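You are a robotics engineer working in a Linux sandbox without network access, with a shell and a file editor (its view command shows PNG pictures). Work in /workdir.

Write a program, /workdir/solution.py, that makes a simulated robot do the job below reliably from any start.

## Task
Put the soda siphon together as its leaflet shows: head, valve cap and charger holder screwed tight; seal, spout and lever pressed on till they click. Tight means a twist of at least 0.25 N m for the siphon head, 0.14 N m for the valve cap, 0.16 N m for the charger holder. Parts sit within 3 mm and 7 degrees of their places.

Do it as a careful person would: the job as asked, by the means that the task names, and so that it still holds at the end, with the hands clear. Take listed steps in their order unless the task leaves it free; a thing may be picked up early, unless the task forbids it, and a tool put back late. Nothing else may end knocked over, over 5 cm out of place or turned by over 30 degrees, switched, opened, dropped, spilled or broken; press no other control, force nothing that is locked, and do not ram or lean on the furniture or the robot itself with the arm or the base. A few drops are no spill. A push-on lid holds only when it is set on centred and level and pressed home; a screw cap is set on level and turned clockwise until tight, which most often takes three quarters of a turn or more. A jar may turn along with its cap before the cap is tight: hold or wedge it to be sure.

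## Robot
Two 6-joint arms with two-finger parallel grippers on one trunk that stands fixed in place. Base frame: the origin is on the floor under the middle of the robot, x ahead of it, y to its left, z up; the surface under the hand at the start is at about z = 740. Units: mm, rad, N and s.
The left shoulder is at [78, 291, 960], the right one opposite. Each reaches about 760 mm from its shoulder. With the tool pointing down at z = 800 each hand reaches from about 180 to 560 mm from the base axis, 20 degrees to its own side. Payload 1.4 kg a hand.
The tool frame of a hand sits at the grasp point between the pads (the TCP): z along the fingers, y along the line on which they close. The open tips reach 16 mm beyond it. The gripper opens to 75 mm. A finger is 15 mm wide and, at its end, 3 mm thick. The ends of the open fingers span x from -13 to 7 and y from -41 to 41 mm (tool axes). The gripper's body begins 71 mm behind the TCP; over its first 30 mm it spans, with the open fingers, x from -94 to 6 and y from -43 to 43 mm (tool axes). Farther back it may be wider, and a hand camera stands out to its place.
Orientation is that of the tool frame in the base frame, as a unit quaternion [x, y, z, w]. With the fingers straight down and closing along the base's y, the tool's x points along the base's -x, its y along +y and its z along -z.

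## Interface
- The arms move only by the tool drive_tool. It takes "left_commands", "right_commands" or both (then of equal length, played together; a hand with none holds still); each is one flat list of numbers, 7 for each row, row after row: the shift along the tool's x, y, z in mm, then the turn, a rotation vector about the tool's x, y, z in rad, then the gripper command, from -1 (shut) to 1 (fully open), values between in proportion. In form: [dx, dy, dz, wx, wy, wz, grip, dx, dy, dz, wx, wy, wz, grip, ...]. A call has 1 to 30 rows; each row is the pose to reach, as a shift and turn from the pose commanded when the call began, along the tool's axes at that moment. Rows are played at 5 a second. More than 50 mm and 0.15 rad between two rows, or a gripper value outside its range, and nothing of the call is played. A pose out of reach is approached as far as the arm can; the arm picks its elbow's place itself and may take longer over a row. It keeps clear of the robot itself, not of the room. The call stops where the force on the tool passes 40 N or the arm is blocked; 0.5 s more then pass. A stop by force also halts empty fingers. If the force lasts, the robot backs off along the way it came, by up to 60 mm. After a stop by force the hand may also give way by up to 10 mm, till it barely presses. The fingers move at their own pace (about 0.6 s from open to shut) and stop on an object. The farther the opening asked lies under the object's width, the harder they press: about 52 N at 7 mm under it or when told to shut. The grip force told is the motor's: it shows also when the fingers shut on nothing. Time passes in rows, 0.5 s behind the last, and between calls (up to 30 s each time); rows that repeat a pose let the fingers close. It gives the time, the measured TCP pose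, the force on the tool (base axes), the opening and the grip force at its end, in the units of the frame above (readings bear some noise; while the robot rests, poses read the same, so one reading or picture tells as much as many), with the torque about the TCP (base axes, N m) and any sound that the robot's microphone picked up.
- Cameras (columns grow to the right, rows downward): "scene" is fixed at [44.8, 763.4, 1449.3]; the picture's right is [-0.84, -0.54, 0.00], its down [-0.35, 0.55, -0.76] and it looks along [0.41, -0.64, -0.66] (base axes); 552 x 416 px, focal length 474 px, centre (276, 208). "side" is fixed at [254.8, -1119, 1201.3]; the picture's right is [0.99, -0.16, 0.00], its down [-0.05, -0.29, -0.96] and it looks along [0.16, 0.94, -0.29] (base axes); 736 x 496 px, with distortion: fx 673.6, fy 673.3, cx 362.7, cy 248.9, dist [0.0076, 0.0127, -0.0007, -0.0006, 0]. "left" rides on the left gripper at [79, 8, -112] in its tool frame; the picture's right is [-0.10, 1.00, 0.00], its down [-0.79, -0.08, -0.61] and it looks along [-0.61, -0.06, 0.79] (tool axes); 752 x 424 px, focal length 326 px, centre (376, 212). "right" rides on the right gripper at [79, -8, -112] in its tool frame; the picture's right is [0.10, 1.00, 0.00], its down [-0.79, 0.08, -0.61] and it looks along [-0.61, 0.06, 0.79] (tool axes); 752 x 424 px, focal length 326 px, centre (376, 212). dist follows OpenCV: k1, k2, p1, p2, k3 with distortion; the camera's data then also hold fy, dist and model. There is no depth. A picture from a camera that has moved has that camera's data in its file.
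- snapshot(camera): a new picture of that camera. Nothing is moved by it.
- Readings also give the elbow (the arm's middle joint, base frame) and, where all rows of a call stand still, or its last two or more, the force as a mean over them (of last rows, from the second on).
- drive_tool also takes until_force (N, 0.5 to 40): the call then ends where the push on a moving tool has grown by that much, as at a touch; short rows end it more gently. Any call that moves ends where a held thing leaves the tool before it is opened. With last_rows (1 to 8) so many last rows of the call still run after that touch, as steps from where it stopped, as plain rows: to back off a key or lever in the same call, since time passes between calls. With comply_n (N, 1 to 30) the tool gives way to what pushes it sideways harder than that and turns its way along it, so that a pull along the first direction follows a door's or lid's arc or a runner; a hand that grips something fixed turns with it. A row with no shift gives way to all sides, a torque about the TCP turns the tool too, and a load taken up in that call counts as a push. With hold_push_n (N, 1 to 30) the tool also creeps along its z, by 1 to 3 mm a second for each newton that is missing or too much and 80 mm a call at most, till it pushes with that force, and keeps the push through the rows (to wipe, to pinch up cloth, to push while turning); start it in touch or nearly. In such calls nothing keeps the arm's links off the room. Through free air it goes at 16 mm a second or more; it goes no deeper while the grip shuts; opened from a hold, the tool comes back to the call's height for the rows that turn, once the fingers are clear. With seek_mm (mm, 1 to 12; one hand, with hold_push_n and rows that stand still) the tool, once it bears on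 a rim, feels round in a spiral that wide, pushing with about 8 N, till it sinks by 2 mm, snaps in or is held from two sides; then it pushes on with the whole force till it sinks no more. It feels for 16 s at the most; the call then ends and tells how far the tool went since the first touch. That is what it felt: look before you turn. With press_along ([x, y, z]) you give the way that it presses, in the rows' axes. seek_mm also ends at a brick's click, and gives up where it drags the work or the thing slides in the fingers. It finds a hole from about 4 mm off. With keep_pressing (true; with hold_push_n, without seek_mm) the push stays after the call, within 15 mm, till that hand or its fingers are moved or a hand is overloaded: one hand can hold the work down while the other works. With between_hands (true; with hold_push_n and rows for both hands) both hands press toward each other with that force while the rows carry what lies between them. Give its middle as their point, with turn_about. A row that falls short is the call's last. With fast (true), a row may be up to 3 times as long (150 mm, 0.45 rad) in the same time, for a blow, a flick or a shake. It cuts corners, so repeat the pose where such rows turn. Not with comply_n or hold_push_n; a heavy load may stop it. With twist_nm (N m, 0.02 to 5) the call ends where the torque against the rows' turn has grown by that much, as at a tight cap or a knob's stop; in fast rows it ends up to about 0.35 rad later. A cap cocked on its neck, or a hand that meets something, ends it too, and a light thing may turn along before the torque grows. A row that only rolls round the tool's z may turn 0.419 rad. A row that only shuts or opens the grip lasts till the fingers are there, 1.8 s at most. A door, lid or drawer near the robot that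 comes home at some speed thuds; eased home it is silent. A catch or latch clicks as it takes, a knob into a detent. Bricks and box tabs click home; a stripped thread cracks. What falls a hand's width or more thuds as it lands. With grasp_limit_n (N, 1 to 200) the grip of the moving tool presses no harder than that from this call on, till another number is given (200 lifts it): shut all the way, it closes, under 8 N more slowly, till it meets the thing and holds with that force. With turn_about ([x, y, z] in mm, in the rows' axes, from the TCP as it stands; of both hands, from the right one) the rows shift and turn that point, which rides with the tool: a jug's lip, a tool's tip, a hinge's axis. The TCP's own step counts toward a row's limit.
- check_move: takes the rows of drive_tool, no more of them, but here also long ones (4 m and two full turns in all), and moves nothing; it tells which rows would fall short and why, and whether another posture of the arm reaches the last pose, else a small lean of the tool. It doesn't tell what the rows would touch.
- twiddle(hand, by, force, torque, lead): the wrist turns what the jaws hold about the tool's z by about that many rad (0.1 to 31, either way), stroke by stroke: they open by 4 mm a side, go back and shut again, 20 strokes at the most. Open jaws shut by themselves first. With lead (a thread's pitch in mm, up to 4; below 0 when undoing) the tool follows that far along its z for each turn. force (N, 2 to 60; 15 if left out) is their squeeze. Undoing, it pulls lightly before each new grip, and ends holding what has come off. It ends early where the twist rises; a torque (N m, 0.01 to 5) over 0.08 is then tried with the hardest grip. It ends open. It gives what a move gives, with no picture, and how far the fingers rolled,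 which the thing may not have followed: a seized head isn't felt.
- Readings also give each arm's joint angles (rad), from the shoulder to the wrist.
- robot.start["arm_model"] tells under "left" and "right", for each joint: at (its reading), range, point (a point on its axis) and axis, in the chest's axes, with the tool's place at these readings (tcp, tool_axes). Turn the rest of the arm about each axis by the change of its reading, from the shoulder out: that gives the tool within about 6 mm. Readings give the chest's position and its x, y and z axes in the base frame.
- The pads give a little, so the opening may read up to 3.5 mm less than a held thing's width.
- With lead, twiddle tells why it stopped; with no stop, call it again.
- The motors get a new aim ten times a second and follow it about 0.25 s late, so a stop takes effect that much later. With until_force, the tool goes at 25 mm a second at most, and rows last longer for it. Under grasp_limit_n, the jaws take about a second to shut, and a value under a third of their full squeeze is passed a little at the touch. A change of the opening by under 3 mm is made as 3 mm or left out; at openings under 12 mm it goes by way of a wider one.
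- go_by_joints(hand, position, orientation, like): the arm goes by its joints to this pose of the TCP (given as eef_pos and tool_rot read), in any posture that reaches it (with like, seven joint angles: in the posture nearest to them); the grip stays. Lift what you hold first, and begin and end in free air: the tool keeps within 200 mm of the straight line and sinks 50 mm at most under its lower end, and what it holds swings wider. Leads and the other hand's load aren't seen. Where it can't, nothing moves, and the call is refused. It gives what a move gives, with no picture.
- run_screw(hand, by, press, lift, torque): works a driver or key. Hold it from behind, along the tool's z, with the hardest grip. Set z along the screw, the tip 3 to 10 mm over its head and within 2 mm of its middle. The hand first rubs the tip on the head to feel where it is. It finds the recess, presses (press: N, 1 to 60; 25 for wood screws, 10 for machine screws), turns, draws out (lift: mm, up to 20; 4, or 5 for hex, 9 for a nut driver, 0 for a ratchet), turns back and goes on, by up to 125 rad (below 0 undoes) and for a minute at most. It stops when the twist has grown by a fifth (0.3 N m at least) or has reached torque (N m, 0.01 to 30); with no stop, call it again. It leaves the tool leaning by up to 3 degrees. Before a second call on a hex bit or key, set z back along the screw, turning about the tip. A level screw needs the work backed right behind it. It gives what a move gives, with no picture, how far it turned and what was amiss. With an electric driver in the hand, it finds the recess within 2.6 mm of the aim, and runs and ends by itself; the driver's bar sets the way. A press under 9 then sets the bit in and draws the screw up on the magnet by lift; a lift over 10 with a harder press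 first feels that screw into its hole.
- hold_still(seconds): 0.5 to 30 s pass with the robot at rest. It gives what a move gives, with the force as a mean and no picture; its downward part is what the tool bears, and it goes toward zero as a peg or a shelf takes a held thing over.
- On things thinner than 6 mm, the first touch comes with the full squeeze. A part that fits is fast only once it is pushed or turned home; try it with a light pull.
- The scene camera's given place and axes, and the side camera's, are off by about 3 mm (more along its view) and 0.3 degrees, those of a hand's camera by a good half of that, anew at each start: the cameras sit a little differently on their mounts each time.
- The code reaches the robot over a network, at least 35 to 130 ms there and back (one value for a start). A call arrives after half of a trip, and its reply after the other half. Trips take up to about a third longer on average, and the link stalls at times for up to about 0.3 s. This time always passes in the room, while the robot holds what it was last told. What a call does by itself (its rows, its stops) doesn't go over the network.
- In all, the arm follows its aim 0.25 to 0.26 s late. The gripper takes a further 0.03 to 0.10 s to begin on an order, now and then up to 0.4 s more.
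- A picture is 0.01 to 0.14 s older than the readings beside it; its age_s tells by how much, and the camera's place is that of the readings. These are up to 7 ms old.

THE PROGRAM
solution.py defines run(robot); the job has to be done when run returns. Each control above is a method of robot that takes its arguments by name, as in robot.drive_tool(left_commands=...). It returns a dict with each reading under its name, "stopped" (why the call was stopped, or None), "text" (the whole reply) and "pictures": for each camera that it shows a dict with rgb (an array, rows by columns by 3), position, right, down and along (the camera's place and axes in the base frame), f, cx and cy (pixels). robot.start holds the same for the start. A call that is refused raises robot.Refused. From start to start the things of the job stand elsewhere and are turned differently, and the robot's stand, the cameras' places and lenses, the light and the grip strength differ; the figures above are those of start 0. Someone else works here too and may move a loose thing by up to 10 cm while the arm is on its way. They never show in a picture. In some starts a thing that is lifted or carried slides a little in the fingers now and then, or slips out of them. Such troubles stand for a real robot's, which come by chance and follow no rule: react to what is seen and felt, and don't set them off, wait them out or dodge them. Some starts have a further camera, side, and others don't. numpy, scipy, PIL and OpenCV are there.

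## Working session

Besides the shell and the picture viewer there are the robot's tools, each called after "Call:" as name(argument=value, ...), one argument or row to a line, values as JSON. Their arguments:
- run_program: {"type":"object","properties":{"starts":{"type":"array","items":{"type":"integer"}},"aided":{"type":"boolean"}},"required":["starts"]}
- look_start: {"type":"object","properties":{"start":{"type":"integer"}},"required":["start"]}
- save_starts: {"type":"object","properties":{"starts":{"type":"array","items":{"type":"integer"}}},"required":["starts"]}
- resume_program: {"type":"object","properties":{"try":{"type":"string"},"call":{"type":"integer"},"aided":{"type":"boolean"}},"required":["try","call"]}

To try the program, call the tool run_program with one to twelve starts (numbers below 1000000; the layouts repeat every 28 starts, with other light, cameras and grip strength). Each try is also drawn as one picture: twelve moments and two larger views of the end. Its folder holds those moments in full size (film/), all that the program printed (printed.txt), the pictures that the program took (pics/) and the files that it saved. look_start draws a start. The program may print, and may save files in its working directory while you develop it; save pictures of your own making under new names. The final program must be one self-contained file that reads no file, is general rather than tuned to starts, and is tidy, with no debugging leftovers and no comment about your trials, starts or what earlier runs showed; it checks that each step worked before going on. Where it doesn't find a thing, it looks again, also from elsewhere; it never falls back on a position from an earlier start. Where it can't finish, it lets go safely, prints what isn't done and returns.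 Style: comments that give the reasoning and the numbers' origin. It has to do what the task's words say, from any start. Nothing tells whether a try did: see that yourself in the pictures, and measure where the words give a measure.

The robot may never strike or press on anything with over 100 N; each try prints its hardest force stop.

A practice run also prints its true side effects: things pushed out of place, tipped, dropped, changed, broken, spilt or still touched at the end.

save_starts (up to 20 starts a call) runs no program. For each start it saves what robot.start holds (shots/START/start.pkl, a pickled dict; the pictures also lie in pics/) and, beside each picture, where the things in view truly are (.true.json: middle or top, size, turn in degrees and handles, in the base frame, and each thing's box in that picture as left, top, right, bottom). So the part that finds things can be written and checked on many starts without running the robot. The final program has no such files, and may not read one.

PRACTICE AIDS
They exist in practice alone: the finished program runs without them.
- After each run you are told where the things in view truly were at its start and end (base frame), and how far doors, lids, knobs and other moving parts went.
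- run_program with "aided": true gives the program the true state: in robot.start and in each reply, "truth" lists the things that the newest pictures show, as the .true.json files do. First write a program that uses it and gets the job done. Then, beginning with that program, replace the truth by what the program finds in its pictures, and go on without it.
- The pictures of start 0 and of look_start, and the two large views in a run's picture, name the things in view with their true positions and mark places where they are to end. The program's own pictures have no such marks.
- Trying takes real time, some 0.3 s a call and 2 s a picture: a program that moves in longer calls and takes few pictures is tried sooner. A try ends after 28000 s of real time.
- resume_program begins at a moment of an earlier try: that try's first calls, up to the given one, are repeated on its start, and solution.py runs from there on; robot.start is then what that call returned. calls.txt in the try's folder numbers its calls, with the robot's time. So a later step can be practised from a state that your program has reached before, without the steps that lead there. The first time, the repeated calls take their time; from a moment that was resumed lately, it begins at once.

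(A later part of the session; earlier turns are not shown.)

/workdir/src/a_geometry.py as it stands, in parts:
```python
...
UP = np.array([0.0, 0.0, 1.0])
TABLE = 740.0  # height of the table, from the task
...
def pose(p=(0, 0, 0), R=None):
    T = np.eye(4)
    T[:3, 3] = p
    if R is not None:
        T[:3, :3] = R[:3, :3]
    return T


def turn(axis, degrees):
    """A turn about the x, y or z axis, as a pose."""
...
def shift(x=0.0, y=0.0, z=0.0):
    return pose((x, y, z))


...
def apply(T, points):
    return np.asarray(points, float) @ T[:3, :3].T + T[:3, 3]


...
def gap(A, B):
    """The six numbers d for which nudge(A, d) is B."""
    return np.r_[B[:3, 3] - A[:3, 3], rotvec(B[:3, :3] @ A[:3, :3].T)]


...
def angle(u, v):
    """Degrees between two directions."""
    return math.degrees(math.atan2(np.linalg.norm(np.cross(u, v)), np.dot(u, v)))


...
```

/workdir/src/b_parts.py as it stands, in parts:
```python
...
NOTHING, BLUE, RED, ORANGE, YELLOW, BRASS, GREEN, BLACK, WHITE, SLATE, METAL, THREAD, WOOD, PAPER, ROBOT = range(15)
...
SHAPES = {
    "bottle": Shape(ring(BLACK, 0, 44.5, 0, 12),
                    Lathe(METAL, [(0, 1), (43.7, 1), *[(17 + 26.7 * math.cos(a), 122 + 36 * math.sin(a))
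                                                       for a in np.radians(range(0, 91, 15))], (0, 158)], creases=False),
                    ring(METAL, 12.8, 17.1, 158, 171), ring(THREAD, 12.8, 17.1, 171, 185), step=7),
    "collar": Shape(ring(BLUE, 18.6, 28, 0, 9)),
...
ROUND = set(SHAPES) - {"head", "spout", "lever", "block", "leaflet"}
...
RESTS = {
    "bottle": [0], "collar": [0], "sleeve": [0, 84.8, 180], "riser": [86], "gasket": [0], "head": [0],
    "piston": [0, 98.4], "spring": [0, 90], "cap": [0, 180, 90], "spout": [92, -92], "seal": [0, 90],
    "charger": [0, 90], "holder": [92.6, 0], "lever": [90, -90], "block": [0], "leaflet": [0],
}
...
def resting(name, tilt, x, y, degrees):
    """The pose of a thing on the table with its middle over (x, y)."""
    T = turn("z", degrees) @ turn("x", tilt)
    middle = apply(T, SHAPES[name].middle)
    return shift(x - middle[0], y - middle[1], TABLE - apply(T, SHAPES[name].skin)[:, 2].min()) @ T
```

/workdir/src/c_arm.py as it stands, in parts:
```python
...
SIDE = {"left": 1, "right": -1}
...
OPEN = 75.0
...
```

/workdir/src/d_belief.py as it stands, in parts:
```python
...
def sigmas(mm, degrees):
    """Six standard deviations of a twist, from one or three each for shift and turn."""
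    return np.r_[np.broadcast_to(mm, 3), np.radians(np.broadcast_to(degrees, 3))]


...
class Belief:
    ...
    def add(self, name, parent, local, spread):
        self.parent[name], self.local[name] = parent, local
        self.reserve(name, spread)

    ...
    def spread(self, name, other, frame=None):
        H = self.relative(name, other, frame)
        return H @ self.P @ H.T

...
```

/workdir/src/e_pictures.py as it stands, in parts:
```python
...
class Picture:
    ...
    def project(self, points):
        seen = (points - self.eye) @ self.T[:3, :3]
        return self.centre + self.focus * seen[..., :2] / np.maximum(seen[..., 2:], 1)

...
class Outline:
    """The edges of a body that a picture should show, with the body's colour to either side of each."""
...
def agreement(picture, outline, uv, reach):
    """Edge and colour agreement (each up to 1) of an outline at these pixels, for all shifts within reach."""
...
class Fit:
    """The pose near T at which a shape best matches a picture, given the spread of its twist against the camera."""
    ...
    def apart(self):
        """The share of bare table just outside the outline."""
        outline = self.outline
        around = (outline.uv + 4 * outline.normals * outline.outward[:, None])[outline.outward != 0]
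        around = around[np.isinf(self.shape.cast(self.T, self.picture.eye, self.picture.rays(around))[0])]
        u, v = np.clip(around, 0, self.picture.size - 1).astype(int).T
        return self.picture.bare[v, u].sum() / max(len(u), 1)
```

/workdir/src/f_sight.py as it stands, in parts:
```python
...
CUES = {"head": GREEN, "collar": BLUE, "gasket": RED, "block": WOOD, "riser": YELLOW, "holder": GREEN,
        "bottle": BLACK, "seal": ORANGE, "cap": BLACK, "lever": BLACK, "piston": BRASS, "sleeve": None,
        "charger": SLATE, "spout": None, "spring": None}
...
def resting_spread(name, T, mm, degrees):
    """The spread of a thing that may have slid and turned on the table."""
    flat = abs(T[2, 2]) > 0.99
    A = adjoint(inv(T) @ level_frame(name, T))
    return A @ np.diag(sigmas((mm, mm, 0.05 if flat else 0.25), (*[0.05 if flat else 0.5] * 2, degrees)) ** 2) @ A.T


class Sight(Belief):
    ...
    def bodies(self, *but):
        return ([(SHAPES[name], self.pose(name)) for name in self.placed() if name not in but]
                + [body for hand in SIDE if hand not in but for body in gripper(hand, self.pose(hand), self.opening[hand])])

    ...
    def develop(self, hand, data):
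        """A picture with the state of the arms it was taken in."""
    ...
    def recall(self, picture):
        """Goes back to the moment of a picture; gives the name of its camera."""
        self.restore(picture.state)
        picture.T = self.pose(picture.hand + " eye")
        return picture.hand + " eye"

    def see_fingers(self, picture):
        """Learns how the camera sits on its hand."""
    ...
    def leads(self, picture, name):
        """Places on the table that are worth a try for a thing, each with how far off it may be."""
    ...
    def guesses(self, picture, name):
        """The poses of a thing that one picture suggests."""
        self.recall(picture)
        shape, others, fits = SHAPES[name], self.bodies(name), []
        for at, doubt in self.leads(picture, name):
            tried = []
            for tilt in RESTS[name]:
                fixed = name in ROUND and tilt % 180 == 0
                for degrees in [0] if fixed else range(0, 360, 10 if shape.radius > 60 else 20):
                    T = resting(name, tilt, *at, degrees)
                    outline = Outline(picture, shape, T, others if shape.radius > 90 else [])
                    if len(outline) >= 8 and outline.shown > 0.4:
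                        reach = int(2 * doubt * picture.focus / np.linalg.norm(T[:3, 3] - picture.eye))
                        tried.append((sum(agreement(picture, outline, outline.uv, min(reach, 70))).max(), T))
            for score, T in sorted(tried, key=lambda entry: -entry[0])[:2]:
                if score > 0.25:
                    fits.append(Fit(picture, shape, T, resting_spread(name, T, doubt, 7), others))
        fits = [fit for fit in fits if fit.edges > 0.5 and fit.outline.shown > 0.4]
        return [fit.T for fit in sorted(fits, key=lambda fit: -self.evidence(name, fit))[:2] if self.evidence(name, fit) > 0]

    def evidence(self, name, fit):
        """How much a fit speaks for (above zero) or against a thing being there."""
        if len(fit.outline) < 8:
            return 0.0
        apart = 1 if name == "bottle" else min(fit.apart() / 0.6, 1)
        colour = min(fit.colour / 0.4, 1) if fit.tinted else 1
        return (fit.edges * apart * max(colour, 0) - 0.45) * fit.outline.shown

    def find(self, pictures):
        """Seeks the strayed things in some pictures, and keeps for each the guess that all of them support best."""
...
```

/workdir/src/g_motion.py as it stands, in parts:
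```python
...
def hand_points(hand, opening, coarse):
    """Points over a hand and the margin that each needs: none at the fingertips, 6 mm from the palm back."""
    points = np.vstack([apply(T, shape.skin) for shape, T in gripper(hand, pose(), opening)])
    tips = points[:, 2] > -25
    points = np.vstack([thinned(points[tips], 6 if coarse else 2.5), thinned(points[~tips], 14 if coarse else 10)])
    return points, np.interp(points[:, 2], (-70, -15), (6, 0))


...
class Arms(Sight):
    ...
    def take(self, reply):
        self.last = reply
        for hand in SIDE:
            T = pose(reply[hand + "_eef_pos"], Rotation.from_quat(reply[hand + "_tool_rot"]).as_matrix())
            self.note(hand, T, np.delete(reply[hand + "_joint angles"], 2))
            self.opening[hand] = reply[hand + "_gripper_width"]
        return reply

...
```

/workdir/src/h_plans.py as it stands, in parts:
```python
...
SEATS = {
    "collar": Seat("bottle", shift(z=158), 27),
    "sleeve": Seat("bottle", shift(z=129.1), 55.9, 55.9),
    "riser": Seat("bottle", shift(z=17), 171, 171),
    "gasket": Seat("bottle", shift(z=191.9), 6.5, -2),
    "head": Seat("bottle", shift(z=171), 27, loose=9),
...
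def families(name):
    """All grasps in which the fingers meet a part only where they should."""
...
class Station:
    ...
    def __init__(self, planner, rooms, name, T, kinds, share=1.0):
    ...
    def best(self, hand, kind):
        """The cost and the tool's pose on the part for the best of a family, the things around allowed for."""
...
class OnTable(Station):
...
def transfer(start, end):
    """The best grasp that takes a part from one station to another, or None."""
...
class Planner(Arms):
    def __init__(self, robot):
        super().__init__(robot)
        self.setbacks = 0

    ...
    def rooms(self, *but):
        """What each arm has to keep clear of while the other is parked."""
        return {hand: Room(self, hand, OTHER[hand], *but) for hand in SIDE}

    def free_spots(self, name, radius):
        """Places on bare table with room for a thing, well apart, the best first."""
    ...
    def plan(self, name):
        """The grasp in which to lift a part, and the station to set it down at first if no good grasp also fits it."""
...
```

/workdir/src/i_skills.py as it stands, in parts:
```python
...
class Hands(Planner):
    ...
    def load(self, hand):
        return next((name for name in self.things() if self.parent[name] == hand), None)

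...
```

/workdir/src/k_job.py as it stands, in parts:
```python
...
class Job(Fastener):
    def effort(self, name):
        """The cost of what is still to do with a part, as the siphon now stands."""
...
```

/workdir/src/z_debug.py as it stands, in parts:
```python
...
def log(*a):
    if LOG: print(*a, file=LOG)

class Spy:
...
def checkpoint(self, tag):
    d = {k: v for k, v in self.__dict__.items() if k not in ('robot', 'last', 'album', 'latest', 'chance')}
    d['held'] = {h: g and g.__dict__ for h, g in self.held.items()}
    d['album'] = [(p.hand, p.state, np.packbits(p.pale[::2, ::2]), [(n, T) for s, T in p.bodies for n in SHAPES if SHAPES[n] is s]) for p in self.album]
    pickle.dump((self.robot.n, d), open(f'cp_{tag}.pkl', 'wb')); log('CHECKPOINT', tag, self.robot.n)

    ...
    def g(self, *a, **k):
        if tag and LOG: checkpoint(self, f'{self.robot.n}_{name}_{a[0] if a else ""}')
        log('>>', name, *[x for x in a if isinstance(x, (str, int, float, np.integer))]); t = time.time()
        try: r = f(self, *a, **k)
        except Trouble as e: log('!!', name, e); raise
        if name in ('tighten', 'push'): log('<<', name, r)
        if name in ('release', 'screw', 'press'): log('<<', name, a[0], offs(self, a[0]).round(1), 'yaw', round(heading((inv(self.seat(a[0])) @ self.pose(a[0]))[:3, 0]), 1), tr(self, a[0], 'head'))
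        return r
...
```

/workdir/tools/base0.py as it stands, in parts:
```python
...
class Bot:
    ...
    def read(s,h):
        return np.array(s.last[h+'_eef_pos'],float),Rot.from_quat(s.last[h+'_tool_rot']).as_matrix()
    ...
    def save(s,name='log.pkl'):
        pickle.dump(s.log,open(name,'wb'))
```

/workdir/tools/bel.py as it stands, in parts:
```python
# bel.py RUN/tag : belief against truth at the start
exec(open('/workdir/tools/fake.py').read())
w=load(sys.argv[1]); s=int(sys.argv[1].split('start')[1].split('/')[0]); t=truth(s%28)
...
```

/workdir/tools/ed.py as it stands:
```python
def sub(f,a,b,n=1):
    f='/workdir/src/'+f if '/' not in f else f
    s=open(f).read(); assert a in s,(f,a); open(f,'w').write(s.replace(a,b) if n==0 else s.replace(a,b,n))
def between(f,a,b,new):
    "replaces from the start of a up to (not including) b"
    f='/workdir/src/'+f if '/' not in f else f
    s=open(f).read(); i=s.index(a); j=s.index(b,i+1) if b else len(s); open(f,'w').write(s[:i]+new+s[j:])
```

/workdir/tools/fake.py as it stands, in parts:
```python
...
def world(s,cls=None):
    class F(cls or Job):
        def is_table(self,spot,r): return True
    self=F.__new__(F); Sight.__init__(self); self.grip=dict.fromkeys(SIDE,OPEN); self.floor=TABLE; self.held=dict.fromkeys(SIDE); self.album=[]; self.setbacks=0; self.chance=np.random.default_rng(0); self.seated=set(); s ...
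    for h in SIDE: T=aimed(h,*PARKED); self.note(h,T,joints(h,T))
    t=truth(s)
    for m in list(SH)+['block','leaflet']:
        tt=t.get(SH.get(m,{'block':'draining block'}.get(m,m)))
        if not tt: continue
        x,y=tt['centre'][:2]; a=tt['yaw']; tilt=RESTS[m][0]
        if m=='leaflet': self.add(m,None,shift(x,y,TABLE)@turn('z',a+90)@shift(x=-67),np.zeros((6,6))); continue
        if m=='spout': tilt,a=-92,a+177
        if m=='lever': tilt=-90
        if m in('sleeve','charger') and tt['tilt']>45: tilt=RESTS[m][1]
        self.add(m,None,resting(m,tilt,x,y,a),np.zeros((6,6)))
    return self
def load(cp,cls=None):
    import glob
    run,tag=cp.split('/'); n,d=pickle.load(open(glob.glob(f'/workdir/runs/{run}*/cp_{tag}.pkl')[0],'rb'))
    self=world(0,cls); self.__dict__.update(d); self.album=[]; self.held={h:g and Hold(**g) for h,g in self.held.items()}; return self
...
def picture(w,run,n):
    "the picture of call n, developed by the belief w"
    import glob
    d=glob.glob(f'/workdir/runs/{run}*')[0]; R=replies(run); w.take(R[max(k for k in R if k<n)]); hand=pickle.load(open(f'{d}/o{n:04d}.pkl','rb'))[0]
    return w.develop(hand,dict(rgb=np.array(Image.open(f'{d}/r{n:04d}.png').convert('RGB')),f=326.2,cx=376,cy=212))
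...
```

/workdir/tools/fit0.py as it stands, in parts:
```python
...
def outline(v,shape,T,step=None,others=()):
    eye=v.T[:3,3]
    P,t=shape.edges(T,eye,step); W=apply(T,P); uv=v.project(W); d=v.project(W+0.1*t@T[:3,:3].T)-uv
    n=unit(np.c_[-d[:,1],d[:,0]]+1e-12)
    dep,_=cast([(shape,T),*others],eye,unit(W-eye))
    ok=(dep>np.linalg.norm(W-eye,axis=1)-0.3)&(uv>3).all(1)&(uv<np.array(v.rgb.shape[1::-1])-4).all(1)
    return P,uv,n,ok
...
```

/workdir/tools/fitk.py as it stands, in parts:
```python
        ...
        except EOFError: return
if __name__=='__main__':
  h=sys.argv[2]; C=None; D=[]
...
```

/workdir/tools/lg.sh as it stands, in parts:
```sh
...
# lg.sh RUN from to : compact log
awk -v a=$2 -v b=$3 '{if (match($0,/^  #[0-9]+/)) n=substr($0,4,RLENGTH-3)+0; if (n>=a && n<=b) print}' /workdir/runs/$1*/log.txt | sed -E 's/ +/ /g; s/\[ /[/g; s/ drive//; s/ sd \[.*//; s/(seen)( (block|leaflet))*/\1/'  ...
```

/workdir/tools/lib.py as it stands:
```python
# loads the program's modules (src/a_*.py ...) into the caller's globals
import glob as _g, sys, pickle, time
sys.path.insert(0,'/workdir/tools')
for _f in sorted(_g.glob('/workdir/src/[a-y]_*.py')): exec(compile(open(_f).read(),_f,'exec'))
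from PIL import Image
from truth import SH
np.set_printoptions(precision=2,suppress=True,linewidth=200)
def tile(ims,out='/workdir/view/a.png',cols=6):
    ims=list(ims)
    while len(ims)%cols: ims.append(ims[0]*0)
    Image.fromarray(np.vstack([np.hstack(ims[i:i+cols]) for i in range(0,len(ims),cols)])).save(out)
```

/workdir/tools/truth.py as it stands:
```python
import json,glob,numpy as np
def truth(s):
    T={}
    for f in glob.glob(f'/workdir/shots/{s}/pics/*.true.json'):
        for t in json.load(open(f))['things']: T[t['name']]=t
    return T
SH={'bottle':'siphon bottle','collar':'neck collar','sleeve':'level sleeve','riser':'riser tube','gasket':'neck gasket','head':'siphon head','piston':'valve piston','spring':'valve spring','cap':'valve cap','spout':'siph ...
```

```bash
cd /workdir; export OPENBLAS_NUM_THREADS=1; cat > tools/t_find.py <<'EOF'
# t_find.py RUN_startN.. [-v part]: repeats the first survey of a run offline, against the truth
exec(open('/workdir/tools/fake.py').read())
import glob,os
def survey(run):
    d=glob.glob(f'/workdir/runs/{run}*')[0]; w=Job.__new__(Job); Sight.__init__(w); w.grip=dict.fromkeys(SIDE,OPEN); w.floor=TABLE; w.held=dict.fromkeys(SIDE); w.setbacks=0; w.chance=np.random.default_rng(0); w.seated=set(); w.done=[]
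    txt=open(d+'/log.txt').read().split('CHECKPOINT')[0]; ns=[int(l.split()[0][1:]) for l in txt.split('\n') if ' look ' in l][:10]; pics=[]
    for n in ns: pics.append(picture(w,run,n)); w.see_fingers(pics[-1])
    return w,pics,int(d.split('start')[1])
def report(w,s):
    t=truth(s%28); out=[]
    for m in CUES:
        tt=t.get(SH.get(m,'draining block'))
        if m in w.strayed: out.append(m+' MISSING'); continue
        if tt and (e:=np.linalg.norm((apply(w.pose(m),SHAPES[m].middle)-tt['centre'])[:2]))>22: out.append(f'{m} off {e:.0f}')
    return out
if __name__=='__main__':
    args=sys.argv[1:]; v=None
    if '-v' in args: v=args[args.index('-v')+1]; args=args[:args.index('-v')]
    for run in args:
        w,pics,s=survey(run); t0=time.time()
        if v:
            l0=w.likeliest
            def lk(name,pictures):
                if name==v:
                    for i,src in enumerate(pictures):
                        w.recall(src); print(i,'leads',[a.round(0) for a,_ in w.leads(src,name)])
                        for T in w.guesses(src,name):
                            sp=resting_spread(name,T,3,3)+w.spread(w.recall(src),None,T); fs=[Fit(p,SHAPES[name],T,sp+w.spread(w.recall(p),None,T),w.bodies()) for p in pictures]
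                            e=np.array([w.evidence(name,f) for f in fs]); print('   ',T[:3,3].round(0),round(angle(T[:3,2],UP)),'sum',e.sum().round(2),e.round(2))
                return l0(name,pictures)
            w.likeliest=lk
        w.find(pics); print(run,round(time.time()-t0),'s',report(w,s),flush=True)
EOF
python tools/t_find.py 039_start2806 -v cap
```

```text
0 leads [array([270., 535.]), array([252., 138.]), array([267., 238.]), array([267., 213.]), array([263., -66.]), array([ 263., -119.]), array([263., -94.]), array([328.,  31.]), array([336.,  16.]), array([473., 114.]), array([479., 354.]), array([ 466., -147.]), array([ 469., -108.]), array([515., -45.]), array([556., -88.]), array([ 590., -209.]), array([650., 183.]), array([742., 137.]), array([784., 716.]), array([792., 146.]), array([789., 316.]), array([853., 705.])]
1 leads [array([435., 583.]), array([398., -31.]), array([400., -44.]), array([475., 115.]), array([ 463., -140.]), array([503.,  72.]), array([515., -42.]), array([564., 343.]), array([553., -93.]), array([ 590., -202.]), array([ 616., -155.]), array([630.,  83.]), array([637., 192.]), array([656.,  46.]), array([666., 178.]), array([ 660., -217.]), array([745., 151.]), array([790., 147.]), array([ 778., -110.]), array([ 832., -234.]), array([848.,  27.]), array([ 869., -161.])]
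2 leads [array([ 594., -207.]), array([778., 714.]), array([747., 150.]), array([788., 145.]), array([ 776., -112.]), array([ 751., -425.]), array([797., -41.]), array([ 779., -424.]), array([ 827., -239.]), array([831., 125.]), array([841., -60.]), array([903., 587.]), array([862.,  16.]), array([ 874., -171.]), array([ 900., -119.])]
3 leads [array([753., -51.]), array([254.,  82.]), array([753., -42.]), array([484., 101.]), array([835.,  58.]), array([858.,  50.]), array([817.,  60.]), array([894., 102.]), array([789., 157.]), array([895., 127.]), array([826., 150.]), array([893., 203.]), array([869., 217.])]
    [895. 110. 756.] 90 sum -0.8 [ 0.   -0.27 -0.41  0.02  0.    0.    0.   -0.13  0.    0.  ]
    [846.  60. 756.] 90 sum -0.71 [ 0.   -0.03 -0.45  0.13  0.    0.    0.   -0.36  0.    0.  ]
4 leads [array([369., 338.]), array([577., 343.]), array([271., 255.]), array([476., 110.]), array([342.,  23.]), array([480.,  40.]), array([891.,  13.]), array([516., -46.]), array([ 532., -121.]), array([ 458., -135.]), array([ 616., -146.]), array([ 387., -237.])]
    [ 616. -147.  740.] 0 sum 0.41 [-0.01  0.08 -0.14  0.    0.16  0.11  0.1   0.1   0.    0.  ]
    [ 616. -147.  755.] 180 sum -0.33 [-0.02 -0.18 -0.09  0.    0.16 -0.1  -0.08  0.07 -0.09  0.  ]
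5 leads [array([332.,  20.]), array([ 462., -125.]), array([471., 120.]), array([ 515., -292.]), array([520.,  37.]), array([525., -66.]), array([ 608., -161.]), array([ 631., -240.])]
    [332.  22. 756.] 90 sum -0.33 [-0.41  0.    0.    0.    0.    0.07  0.    0.    0.    0.  ]
    [ 613. -152.  756.] 90 sum -0.36 [ 0.   -0.04 -0.16  0.   -0.09  0.06 -0.03 -0.03 -0.07  0.  ]
6 leads [array([ 397., -295.]), array([ 392., -218.]), array([ 503., -325.]), array([ 522., -287.]), array([ 606., -160.]), array([ 626., -238.]), array([648., 177.]), array([ 657., -163.]), array([697., 179.]), array([ 783., -105.]), array([793., 166.]), array([801., -53.]), array([ 837., -194.]), array([881., -94.])]
    [893. -94. 755.] 180 sum -0.46 [ 0.    0.   -0.33  0.    0.    0.    0.17  0.15  0.   -0.45]
    [890. -94. 740.] 0 sum -0.53 [ 0.    0.   -0.31  0.    0.    0.    0.08  0.15  0.   -0.45]
7 leads [array([ 606., -157.]), array([669., 170.]), array([ 776., -104.]), array([789., 168.]), array([ 829., -192.]), array([799., -15.]), array([843.,  -1.]), array([831., 176.]), array([876., -92.])]
    [869. -99. 756.] 90 sum -0.6 [ 0.    0.   -0.41  0.    0.    0.    0.12  0.1  -0.18 -0.23]
    [ 868. -101.  756.] 90 sum -0.15 [ 0.    0.   -0.39  0.    0.    0.    0.14  0.13 -0.14  0.11]
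8 leads [array([513., -42.]), array([751.,  -3.]), array([751., -21.]), array([751., -31.]), array([752., -40.]), array([ 454., -117.]), array([752., -51.]), array([ 450., -134.]), array([752., -61.]), array([ 471., -154.]), array([ 612., -146.]), array([ 776., -109.]), array([ 867., -126.]), array([ 594., -205.]), array([ 526., -285.])]
9 leads [array([ 261., -344.]), array([ 253., -311.]), array([ 199., -303.]), array([ 630., -243.]), array([ 601., -231.]), array([ 551., -220.]), array([ 592., -200.]), array([ 773., -105.]), array([512., -57.]), array([342.,  17.]), array([862., -59.]), array([528.,   5.]), array([517., 167.])]
    [855. -67. 756.] 90 sum -0.75 [ 0.    0.   -0.26  0.    0.    0.   -0.32 -0.31  0.    0.15]
039_start2806 35 s ['cap off 325']
```

```bash
cd /workdir; rm -f view/a.png; python - <<'EOF'
from PIL import Image
import numpy as np
ims=[np.array(Image.open(f'runs/039_start2806/r{n:04d}.png').convert('RGB'))[::-1,::-1] for n in (5,7,11,18,20,24)]
Image.fromarray(np.vstack([np.hstack(ims[i:i+2]) for i in (0,2,4)])).save('view/a.png')
EOF
```

```text
(no output)
```

View /workdir/view/a.png

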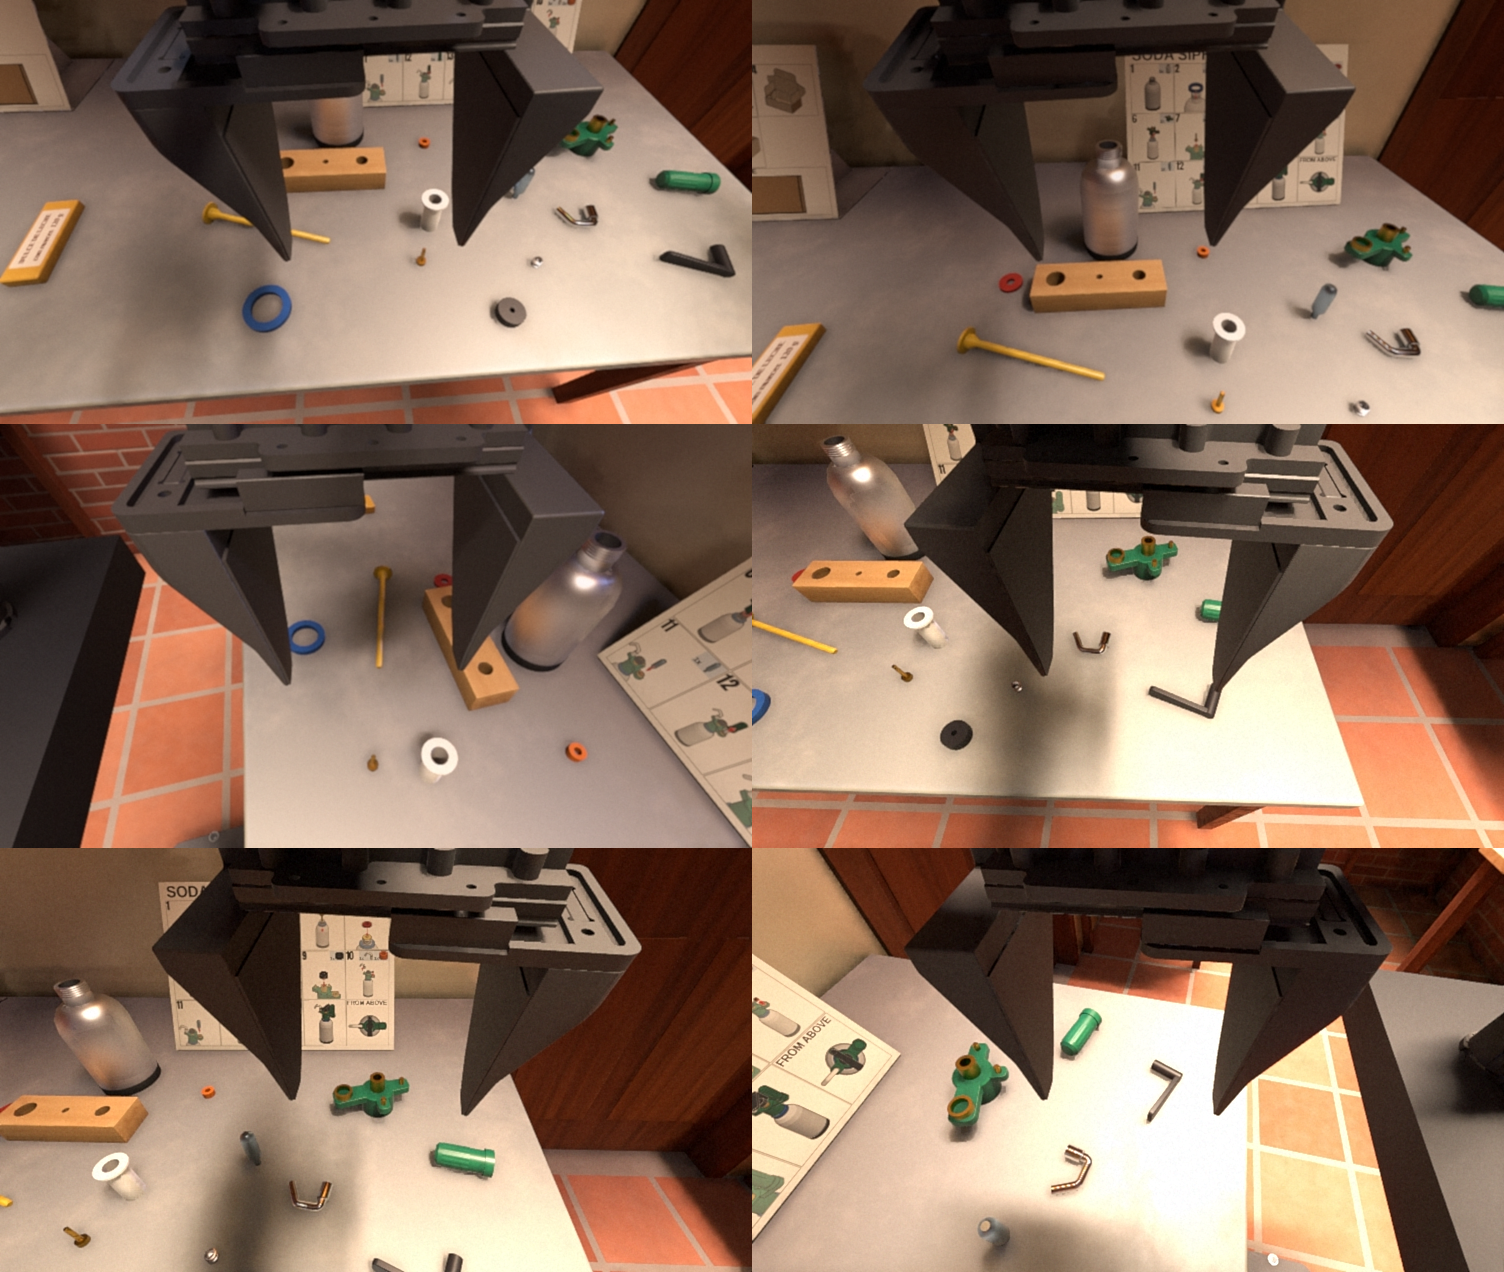

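```bash
cd /workdir; export OPENBLAS_NUM_THREADS=1; cat > /tmp/t1.py <<'EOF'
__name__='x'
exec(open('/workdir/tools/t_find.py').read())
w,pics,s=survey('039_start2806'); w.strayed=set(['head','collar','gasket','block','riser','holder','bottle','seal']); w.find(pics)
ims=[]
for i in (0,4,5,9):
    p=pics[i]; w.recall(p); T=resting('cap',0,334,20,0)
    o=Outline(p,SHAPES['cap'],T,[]); sc=sum(agreement(p,o,o.uv,20)).max()
    f=Fit(p,SHAPES['cap'],T,resting_spread('cap',T,10,7),w.bodies())
    print(i,'score',round(sc,2),f.T[:3,3],'edges %.2f col %.2f apart %.2f shown %.2f'%(f.edges,f.colour,f.apart(),f.outline.shown),w.evidence('cap',f))
    c=p.project(f.T[:3,3]).astype(int); k=5
    im=cv2.resize(p.rgb,None,fx=k,fy=k,interpolation=cv2.INTER_CUBIC); m=cv2.resize((np.dstack([p.colours[BLACK],p.bare,p.bare*0])*255).astype(np.uint8),None,fx=k,fy=k,interpolation=cv2.INTER_NEAREST)
    raw=im.copy()
    for u in f.outline.uv*k+(k-1)/2: cv2.circle(im,(int(u[0]),int(u[1])),1,(255,0,255),-1)
    cut=lambda a: np.pad(a,((200,200),(200,200),(0,0)))[c[1]*k+50:c[1]*k+350,c[0]*k+50:c[0]*k+350][::-1,::-1]
    ims.append(np.vstack([cut(im),cut(m)]))
Image.fromarray(np.hstack(ims)).save('view/a.png')
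EOF
rm -f view/a.png; python /tmp/t1.py
```

```text
0 score 0.88 [332.61  18.71 740.  ] edges 0.95 col 0.19 apart 0.53 shown 1.00 -0.05736092889592764
4 score 0.56 [332.97  16.45 740.  ] edges 0.93 col 0.44 apart 0.71 shown 0.31 0.15163398692810456
5 score 1.58 [332.19  20.2  740.  ] edges 0.96 col 0.77 apart 0.87 shown 1.00 0.5061403508771929
9 score 0.69 [332.89  19.27 740.  ] edges 0.89 col 1.00 apart 1.00 shown 0.29 0.13025210084033614
```

View /workdir/view/a.png

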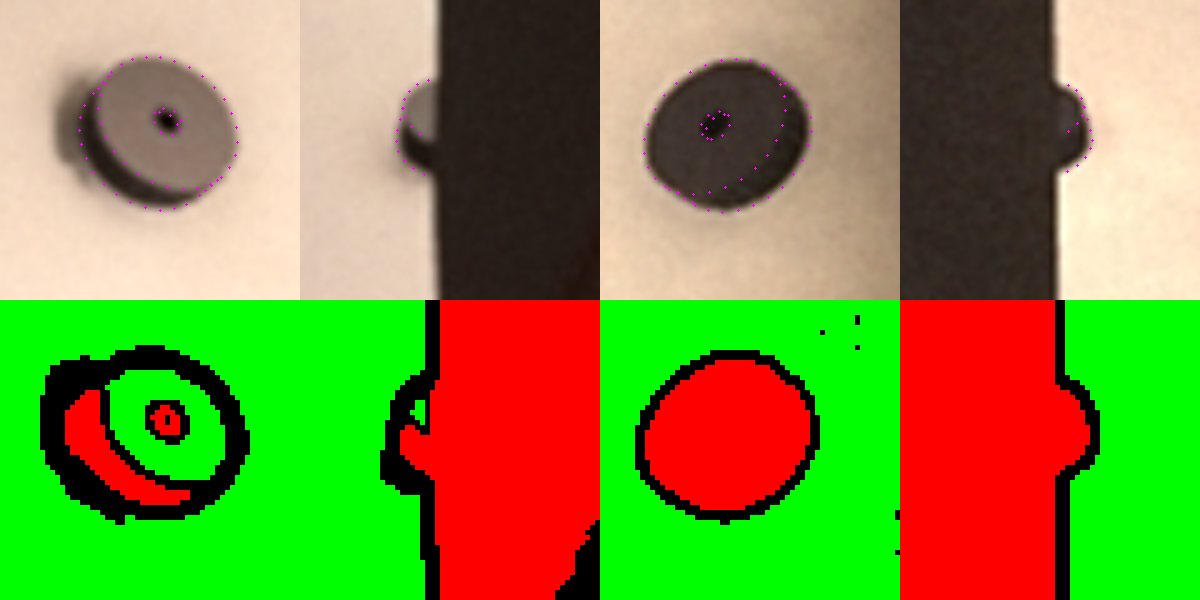

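```bash
cd /workdir; export OPENBLAS_NUM_THREADS=1; cat tools/t_track.py | head -20; cat tools/ed.py; for d in runs/01[4-8]_*; do echo $d $(ls $d/r0*.png 2>/dev/null | wc -l) $(ls $d/calls.pkl 2>/dev/null); done
```

```text
# tracks truth-initialised parts through logged pictures; collects colours
exec(open('/workdir/tools/lib.py').read())
from scipy.spatial.transform import Rotation as Rot
SH2={**SH,'block':'draining block','leaflet':'leaflet'}
def draw(pic,fits):
    im=pic.rgb.copy()
    for n,f,ok in fits:
        if not len(f.outline): continue
        uv=pic.project(apply(f.T,f.outline.points))
        for u in uv: cv2.circle(im,(int(u[0]*16),int(u[1]*16)),6,(0,255,0) if ok else (255,0,255),-1,cv2.LINE_AA,4)
    return im[::-1,::-1]
def note(B,r):
    for h in SIDE:
        q=np.delete(r[h+'_joint angles'],2); T=pose(r[h+'_eef_pos'],Rot.from_quat(r[h+'_tool_rot']).as_matrix())
        if h in r['pictures']:
            c=r['pictures'][h]; T=pose(T[:3,3],rot(rotvec(np.c_[c['right'],c['down'],c['along']]))@camera_mount(h)[:3,:3].T)
        B.note(h,T,q)
def inits(n,t):
    c=pose(t['centre']); H=t['size'][2]; R=turn('z',t['yaw'])
    if n=='leaflet': return [pose((*t['centre'][:2],740))@turn('z',t['yaw']+90)@shift(-96)]
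def sub(f,a,b,n=1):
    f='/workdir/src/'+f if '/' not in f else f
    s=open(f).read(); assert a in s,(f,a); open(f,'w').write(s.replace(a,b) if n==0 else s.replace(a,b,n))
def between(f,a,b,new):
    "replaces from the start of a up to (not including) b"
    f='/workdir/src/'+f if '/' not in f else f
    s=open(f).read(); i=s.index(a); j=s.index(b,i+1) if b else len(s); open(f,'w').write(s[:i]+new+s[j:])
runs/014_start2800 12
runs/014_start2801 3
runs/015_start2800 22
runs/015_start2805 10
runs/015_start2806 1
runs/015_start2813 21
runs/016_start2813 10
runs/017_start2802 65
runs/017_start2805 50
runs/017_start2806 30
runs/017_start2813 43
runs/018_start2805 80
runs/018_start2806 46
runs/018_start2807 3
runs/018_start2813 64
```

```bash
cd /workdir; export OPENBLAS_NUM_THREADS=1; python - <<'EOF'
exec(open('tools/ed.py').read())
between('f_sight.py',"        for at, doubt in self.leads(picture, name):","        fits = [fit for fit in fits if fit.edges",'''        for (at, doubt), tilt in itertools.product(self.leads(picture, name), RESTS[name]):
            tried = []
            for degrees in [0] if name in ROUND and tilt % 180 == 0 else range(0, 360, 10 if shape.radius > 60 else 20):
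                T = resting(name, tilt, *at, degrees)
                outline = Outline(picture, shape, T, others if shape.radius > 90 else [])
                if len(outline) >= 8 and outline.shown > 0.4:
                    reach = int(2 * doubt * picture.focus / np.linalg.norm(T[:3, 3] - picture.eye))
                    tried.append((sum(agreement(picture, outline, outline.uv, min(reach, 70))).max(), T))
            for score, T in sorted(tried, key=lambda entry: -entry[0])[:2 if tilt == RESTS[name][0] else 1]:
                if score > 0.25:
                    fits.append(Fit(picture, shape, T, resting_spread(name, T, doubt, 7), others))
''')
sub('/workdir/tools/t_find.py',"    txt=open(d+","""    if os.path.exists(d+'/log.pkl'):
        pics=[]
        for tag,h,r in pickle.load(open(d+'/log.pkl','rb')):
            if tag=='survey': w.take(r); pics.append(w.develop(h,r['pictures'][h])); w.see_fingers(pics[-1])
        return w,pics,int(d.split('start')[1])
    txt=open(d+""")
EOF
cat > tools/t_guess.py <<'EOF'
# collects features of true and false guesses -> /tmp/guess_RUN.pkl
__name__='x'
exec(open('/workdir/tools/t_find.py').read())
for run in sys.argv[1:]:
    w,pics,s=survey(run); t=truth(s%28); rows=[]; t0=time.time()
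    ev=w.evidence
    def lk(name,pictures):
        tt=t.get(SH.get(name,'draining block')); seen=[]; best=(-9,None,None)
        w.evidence=lambda n,f: f.edges*min(f.apart()/0.6+0.2,1)-0.4
        for src in pictures:
            for T in w.guesses(src,name):
                if any(np.abs(gap(T,U)/sigmas(3,5))[:3].max()<1 and angle(T[:3,2],U[:3,2])<10 for U in seen): continue
                seen.append(T)
                sp=resting_spread(name,T,3,3)+w.spread(w.recall(src),None,T); fs=[Fit(p,SHAPES[name],T,sp+w.spread(w.recall(p),None,T),w.bodies()) for p in pictures]
                e=np.linalg.norm((apply(T,SHAPES[name].middle)-tt['centre'])[:2]) if tt else 999
                F=np.array([(f.edges,f.colour,f.apart(),f.outline.shown,len(f.outline),f.tinted) if len(f.outline)>=8 else (0,)*6 for f in fs],float)
                rows.append((name,T,e,F)); tot=sum(ev(name,f) for f in fs)
                if e<22 and tot>best[0]: best=tot,T,src
        w.evidence=ev
        return best[1:]
    w.likeliest=lk; w.find(pics); pickle.dump(rows,open(f'/tmp/guess_{run}.pkl','wb')); print(run,round(time.time()-t0),report(w,s),flush=True)
EOF
(python tools/t_guess.py 039_start2802 039_start2803 039_start2806 010_start2800 010_start2801 010_start2803 > /tmp/g1.txt 2>&1 &) ; (python tools/t_guess.py 010_start2804 010_start2808 010_start2809 010_start2811 010_start2814 010_start2823 010_start2824 > /tmp/g2.txt 2>&1 &); cat /tmp/plan.txt | cut -c1-420 | grep NONE
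```

```text
0 [250  20] 0.8 | col l2.2/0 | sle l2.3/70 | ris l2.4/120> l2.8/70 | gas l2.8/10 | hea r2.2/20 e0.7 | pis r2.6/20 | spr l4.1/30 | cap r2.5/20 e0.7 | turn60 | spo r3.8/70 e1.3 | sea r3.9/10 e1.9 | cha l0.9/20 | hol l1.8/90 e2.3 | lev NONE e1.0 24
1 [300 -20] 1.7 | col NONE | sle r2.4/20 | ris l3.5/60 | gas r3.0/20 | hea r2.2/20 e0.7 | pis r2.6/20 | spr r4.4/40 | cap r2.5/20 e1.0 | turn60 | spo r5.4/80 e1.2 | sea r3.9/10 e1.9 | cha r0.9/20 | hol r1.2/120> l1.5/90 e2.3 | turn150 | lev r3.2/90 e0.0 29
2 [320  50] 0.8 | col l2.4/20 | sle l2.4/20 | ris l4.2/130> l2.6/80 | gas l2.9/10 | hea r2.8/50 e0.7 | pis l2.8/30 | spr l4.0/20 | cap r2.6/20 e0.7 | turn180 | spo NONE e0.4 | sea r4.2/30 e1.9 | cha l0.9/20 | hol r3.2/90 e2.3 | lev r0.8/90> r2.2/90 e0.3 42
3 [270 -40] 1.5 | col l2.3/10 | sle l2.4/20 | ris l2.6/80 | gas l3.5/40 | hea l2.2/20 e0.7 | pis l3.2/50 | spr l4.4/30 | cap r2.5/20 e0.7 | turn60 | spo NONE e0.9 (20s) | sea l4.0/20 e1.9 | cha l1.0/30 | hol r3.9/130> l1.6/90 e2.0 | lev r0.8/90> l4.2/90 e1.4 55
6 [300 -90] 2.2 | col l2.4/20 | sle l2.5/20 | ris l2.6/80 | gas l3.0/20 | hea r2.4/30 e0.7 | pis r2.7/20 | spr l4.1/30 | cap r2.5/20 e0.7 | turn90 | spo r1.5/90> r3.5/60 e0.8 | sea l4.4/40 e1.9 | cha r0.9/20 | hol r1.7/80 e2.0 | lev NONE e0.4 27
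20 [260  30] 1.3 | col l2.3/10 | sle r3.0/50 | ris l2.7/80 | gas l2.8/10 | hea r2.2/20 e0.7 | pis r2.6/20 | spr r4.0/20 | cap r2.5/20 e0.7 | turn60 | spo r3.3/60 e1.4 | sea r4.2/30 e1.9 | cha l1.2/40 | hol r1.6/80 e2.3 | lev NONE e0.9 22
23 [290  10] 1.0 | col l3.4/50 | sle l2.7/40 | ris l0.9/100> l2.6/80 | gas r3.1/10 | hea r2.8/50 e0.7 | pis r2.6/20 | spr r4.0/20 | cap r2.5/20 e1.0 | turn60 | spo r3.5/60 e1.4 | sea r4.2/30 e1.9 | cha NONE | hol r1.6/80 e2.3 | turn120 | lev r2.3/90 e0.6 27
```

```bash
cd /workdir; export OPENBLAS_NUM_THREADS=1; cat > /tmp/t2.py <<'EOF'
exec(open('/workdir/tools/fake.py').read())
for s in range(28):
    t=truth(s); out=[]
    for m in SH:
        if SH[m] in t:
            c=np.array(t[SH[m]]['centre']); r=np.hypot(c[0]-60,abs(c[1])-300)
            if r>610 or abs(c[1])>400: out.append(f'{m}({c[0]:.0f},{c[1]:.0f}) r{r:.0f}')
        else: out.append(m+'?')
    print(s,*out)
for s,m in ((0,'lever'),(6,'lever'),(20,'lever'),(2,'spout'),(3,'spout'),(1,'collar'),(23,'charger')):
    w=world(s); tt=truth(s)[SH[m]]; rooms,kinds=w.rooms(),families(m); here=OnTable(w,rooms,m,w.pose(m),kinds)
    ok={h:[k for k in range(len(kinds)) if np.isfinite(here.rough[r,k]) and np.isfinite(here.best(h,k)[0])] for r,h in enumerate(SIDE)}
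    print(s,m,tt['centre'],tt['yaw'],len(kinds),np.isfinite(here.rough).sum(1),{h:len(v) for h,v in ok.items()})
EOF
python /tmp/t2.py
```

```text
0 sleeve(406,418) r366 gasket(377,481) r365
1 collar(742,85) r715 holder(587,-401) r537
2 sleeve(498,459) r466 riser(658,155) r615 head(673,-82) r651
3 collar(450,470) r425 sleeve(373,455) r349 gasket(667,449) r625 piston(700,101) r670 holder(663,-96) r637
4 collar(695,14) r696 sleeve(699,339) r640 charger(692,-52) r679 holder(678,-285) r618
5 piston(598,-449) r558 spring(519,-445) r481
6 bottle(680,222) r625 seal(647,72) r630
7 bottle(643,29) r643 riser(726,267) r667 head(654,-147) r613 charger(740,-99) r709
8 bottle(659,134) r622 riser(665,-119) r631
9 gasket(463,540) r469 charger(685,494) r654
10 collar(651,457) r611 head(610,-16) r619
11 bottle(630,-14) r638 head(679,-168) r633 piston(744,58) r726 cap(552,-411) r504 seal(627,-423) r580
12 bottle(609,30) r612 collar(386,481) r373 gasket(449,403) r402 piston(656,-165) r611 charger(511,468) r481
13 gasket(382,479) r368
14
15 collar(374,511) r378 sleeve(674,346) r616
16 collar(447,420) r405 sleeve(309,470) r301 gasket(360,475) r347
17 sleeve(631,413) r582
18 riser(725,157) r680 gasket(720,229) r664 head(721,-359) r664 cap(554,-465) r521
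19
20 sleeve(655,-39) r650
21 riser(675,147) r634 head(728,-178) r679 holder(638,3) r650
22 gasket(685,275) r625
23 collar(707,80) r683 head(667,-117) r634 charger(770,176) r721
24 collar(650,-14) r656 gasket(653,100) r626 seal(417,-444) r385 holder(555,-489) r530
25 head(708,-266) r649 piston(630,19) r636
26 piston(535,-404) r486 cap(670,-89) r645 seal(546,-472) r516 lever(448,-421) r406
27 gasket(687,-85) r663 head(746,-428) r698 holder(458,-420) r416
0 lever [299.0, -182.0, 749.0] 74.0 2930 [ 59 182] {'left': 10, 'right': 42}
6 lever [402.0, -257.0, 749.0] 68.0 2930 [  8 173] {'left': 2, 'right': 60}
20 lever [332.0, -232.0, 749.0] 93.0 2930 [ 23 189] {'left': 8, 'right': 53}
2 spout [460.0, 48.0, 747.0] -93.0 2601 [70 63] {'left': 11, 'right': 8}
3 spout [375.0, 5.0, 747.0] -75.0 2601 [98 82] {'left': 15, 'right': 15}
1 collar [742.0, 85.0, 744.0] 178.0 216 [5 0] {'left': 0, 'right': 0}
23 charger [770.0, 176.0, 772.0] -137.0 108 [6 0] {'left': 0, 'right': 0}
```

```bash
cd /workdir; export OPENBLAS_NUM_THREADS=1; cat >> tools/fake.py <<'EOF'
def staged(s,upto,spot=None):
    "layout s with the bottle moved and all parts before upto fitted"
    w=world(s); r=w.rooms(); k=families('bottle'); here=OnTable(w,r,'bottle',w.pose('bottle'),k)
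    for spot in [spot] if spot else itertools.islice(w.free_spots('bottle',45),4):
        if transfer(here,OnTable(w,r,'bottle',shift(*spot,TABLE),k)): w.local['bottle']=shift(*spot,TABLE); break
    for m in SEATS:
        if m==upto: break
        w.add(m,SEATS[m].parent,SEATS[m].T,np.zeros((6,6))); w.seated.add(m); w.done.append(m)
    return w
EOF
cat > /tmp/t3.py <<'EOF'
exec(open('/workdir/tools/fake.py').read())
for s,m in ((0,'lever'),(20,'lever'),(2,'spout')):
    w=staged(s,m); T0=w.local['bottle']; out=[]
    for a in range(0,360,30):
        w.local['bottle']=T0@turn('z',a); t=time.time(); e=w.effort(m); g,stop=w.plan(m)
        out.append(f'{a}: e{e:.1f} '+(f'{g.hand[0]}{g.cost:.1f}'+'>'*(stop is not None) if g else 'NONE')+f' {time.time()-t:.0f}s')
    print(s,m,' | '.join(out),flush=True)
EOF
python /tmp/t3.py; cat /tmp/g1.txt /tmp/g2.txt
```

```text
0 lever 0: einf NONE 3s | 30: e4.9 r1.9> 3s | 60: e2.0 r0.8> 3s | 90: e2.3 r2.4 1s | 120: e6.5 r0.8> 2s | 150: e5.9 NONE 5s | 180: einf NONE 4s | 210: e4.1 NONE 4s | 240: e4.5 r0.8> 2s | 270: e7.4 r0.8> 2s | 300: e9.9 r2.2> 2s | 330: e11.1 NONE 3s
20 lever 0: e4.4 r6.7 1s | 30: e2.9 r1.9> 4s | 60: e1.9 r3.3 1s | 90: e2.1 r2.3 1s | 120: e6.1 r0.8> 1s | 150: e5.0 NONE 3s | 180: einf NONE 2s | 210: e4.6 NONE 3s | 240: e4.6 r0.8> 1s | 270: e10.2 r0.8> 1s | 300: e9.9 r2.5> 1s | 330: e11.2 NONE 3s
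2 spout 0: e4.0 NONE 7s | 30: e7.2 NONE 4s | 60: e6.4 NONE 5s | 90: e3.6 NONE 7s | 120: e4.8 NONE 6s | 150: e6.8 NONE 5s | 180: e5.2 NONE 7s | 210: e4.5 NONE 7s | 240: einf NONE 7s | 270: einf NONE 1s | 300: einf NONE 1s | 330: e3.5 NONE 7s
039_start2802 89 ['block MISSING']
010_start2804 101 []
```

```bash
cd /workdir; export OPENBLAS_NUM_THREADS=1; cat > /tmp/t3.py <<'EOF'
exec(open('/workdir/tools/fake.py').read())
for s,m in ((2,'spout'),(6,'spout')):
    w=staged(s,m); rooms,kinds=w.rooms(),families(m); here=OnTable(w,rooms,m,w.pose(m),kinds); print(w.pose(m))
    for r,h in enumerate(SIDE):
        print(h,[(int(k),round(angle(kinds[k].poses[0][:3,2],-UP)),round(angle((here.T@kinds[k].poses[0])[:3,2],-UP)),round(float(here.rough[r,k]),1),round(float(here.best(h,k)[0]),1)) for k in np.argsort(here.rough[r])[:14]])
    k=np.argmin(here.rough[0]); T=here.T@kinds[k].poses[0]; pts,mar=hand_points('left',29,False); p=apply(T,pts); print(p[:,2].min(), kinds[k].cost)
EOF
python /tmp/t3.py; cat /tmp/g1.txt /tmp/g2.txt
```

```text
[[  0.1    0.03  -0.99 475.93]
 [  0.99  -0.     0.1   24.88]
 [  0.    -1.    -0.03 748.35]
 [  0.     0.     0.     1.  ]]
left [(996, 80, 12, 0.0, inf), (970, 80, 12, 0.0, inf), (1074, 70, 22, 0.1, inf), (1148, 60, 32, 0.3, inf), (1221, 50, 42, 0.5, inf), (890, 90, 10, 0.6, inf), (918, 90, 10, 0.6, inf), (997, 80, 16, 0.6, inf), (971, 80, 16, 0.6, inf), (969, 80, 16, 0.6, inf), (995, 80, 16, 0.6, inf), (1075, 70, 24, 0.7, inf), (1073, 70, 24, 0.7, inf), (889, 90, 2, 0.7, inf)]
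right [(1074, 70, 22, 0.1, inf), (996, 80, 12, 0.3, inf), (970, 80, 12, 0.3, inf), (1148, 60, 32, 0.3, inf), (1221, 50, 42, 0.5, inf), (969, 80, 16, 0.6, inf), (995, 80, 16, 0.6, inf), (1073, 70, 24, 0.7, inf), (1288, 40, 52, 0.8, inf), (1149, 60, 33, 0.9, inf), (1147, 60, 33, 0.9, inf), (916, 90, 10, 0.9, inf), (888, 90, 10, 0.9, inf), (1075, 70, 24, 1.0, inf)]
741.0937045666888 0.6
[[   0.22    0.03   -0.97  485.  ]
 [   0.97   -0.01    0.22 -150.89]
 [   0.     -1.     -0.03  748.35]
 [   0.      0.      0.      1.  ]]
left [(1221, 50, 42, 0.5, inf), (1288, 40, 52, 0.8, inf), (1149, 60, 33, 0.9, inf), (1222, 50, 43, 1.1, inf), (1349, 30, 62, 1.1, inf), (1329, 30, 62, 1.1, inf), (1289, 40, 53, 1.3, inf), (1287, 40, 53, 1.3, inf), (1125, 60, 37, 1.4, inf), (1150, 60, 37, 1.4, inf), (1328, 30, 62, 1.6, inf), (1348, 30, 62, 1.6, inf), (1223, 50, 46, 1.6, inf), (1220, 50, 43, 1.6, inf)]
right [(889, 90, 2, 0.0, 0.9), (917, 90, 2, 0.0, 0.9), (970, 80, 12, 0.0, 1.3), (996, 80, 12, 0.0, 1.3), (1074, 70, 22, 0.1, inf), (1148, 60, 32, 0.3, inf), (1221, 50, 42, 0.5, inf), (888, 90, 10, 0.6, inf), (916, 90, 10, 0.6, 1.4), (834, 100, 13, 0.6, 1.4), (806, 100, 13, 0.6, inf), (890, 90, 10, 0.6, inf), (971, 80, 16, 0.6, inf), (997, 80, 16, 0.6, 2.2)]
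742.0554887042152 1.1
039_start2802 89 ['block MISSING']
010_start2804 101 []
```

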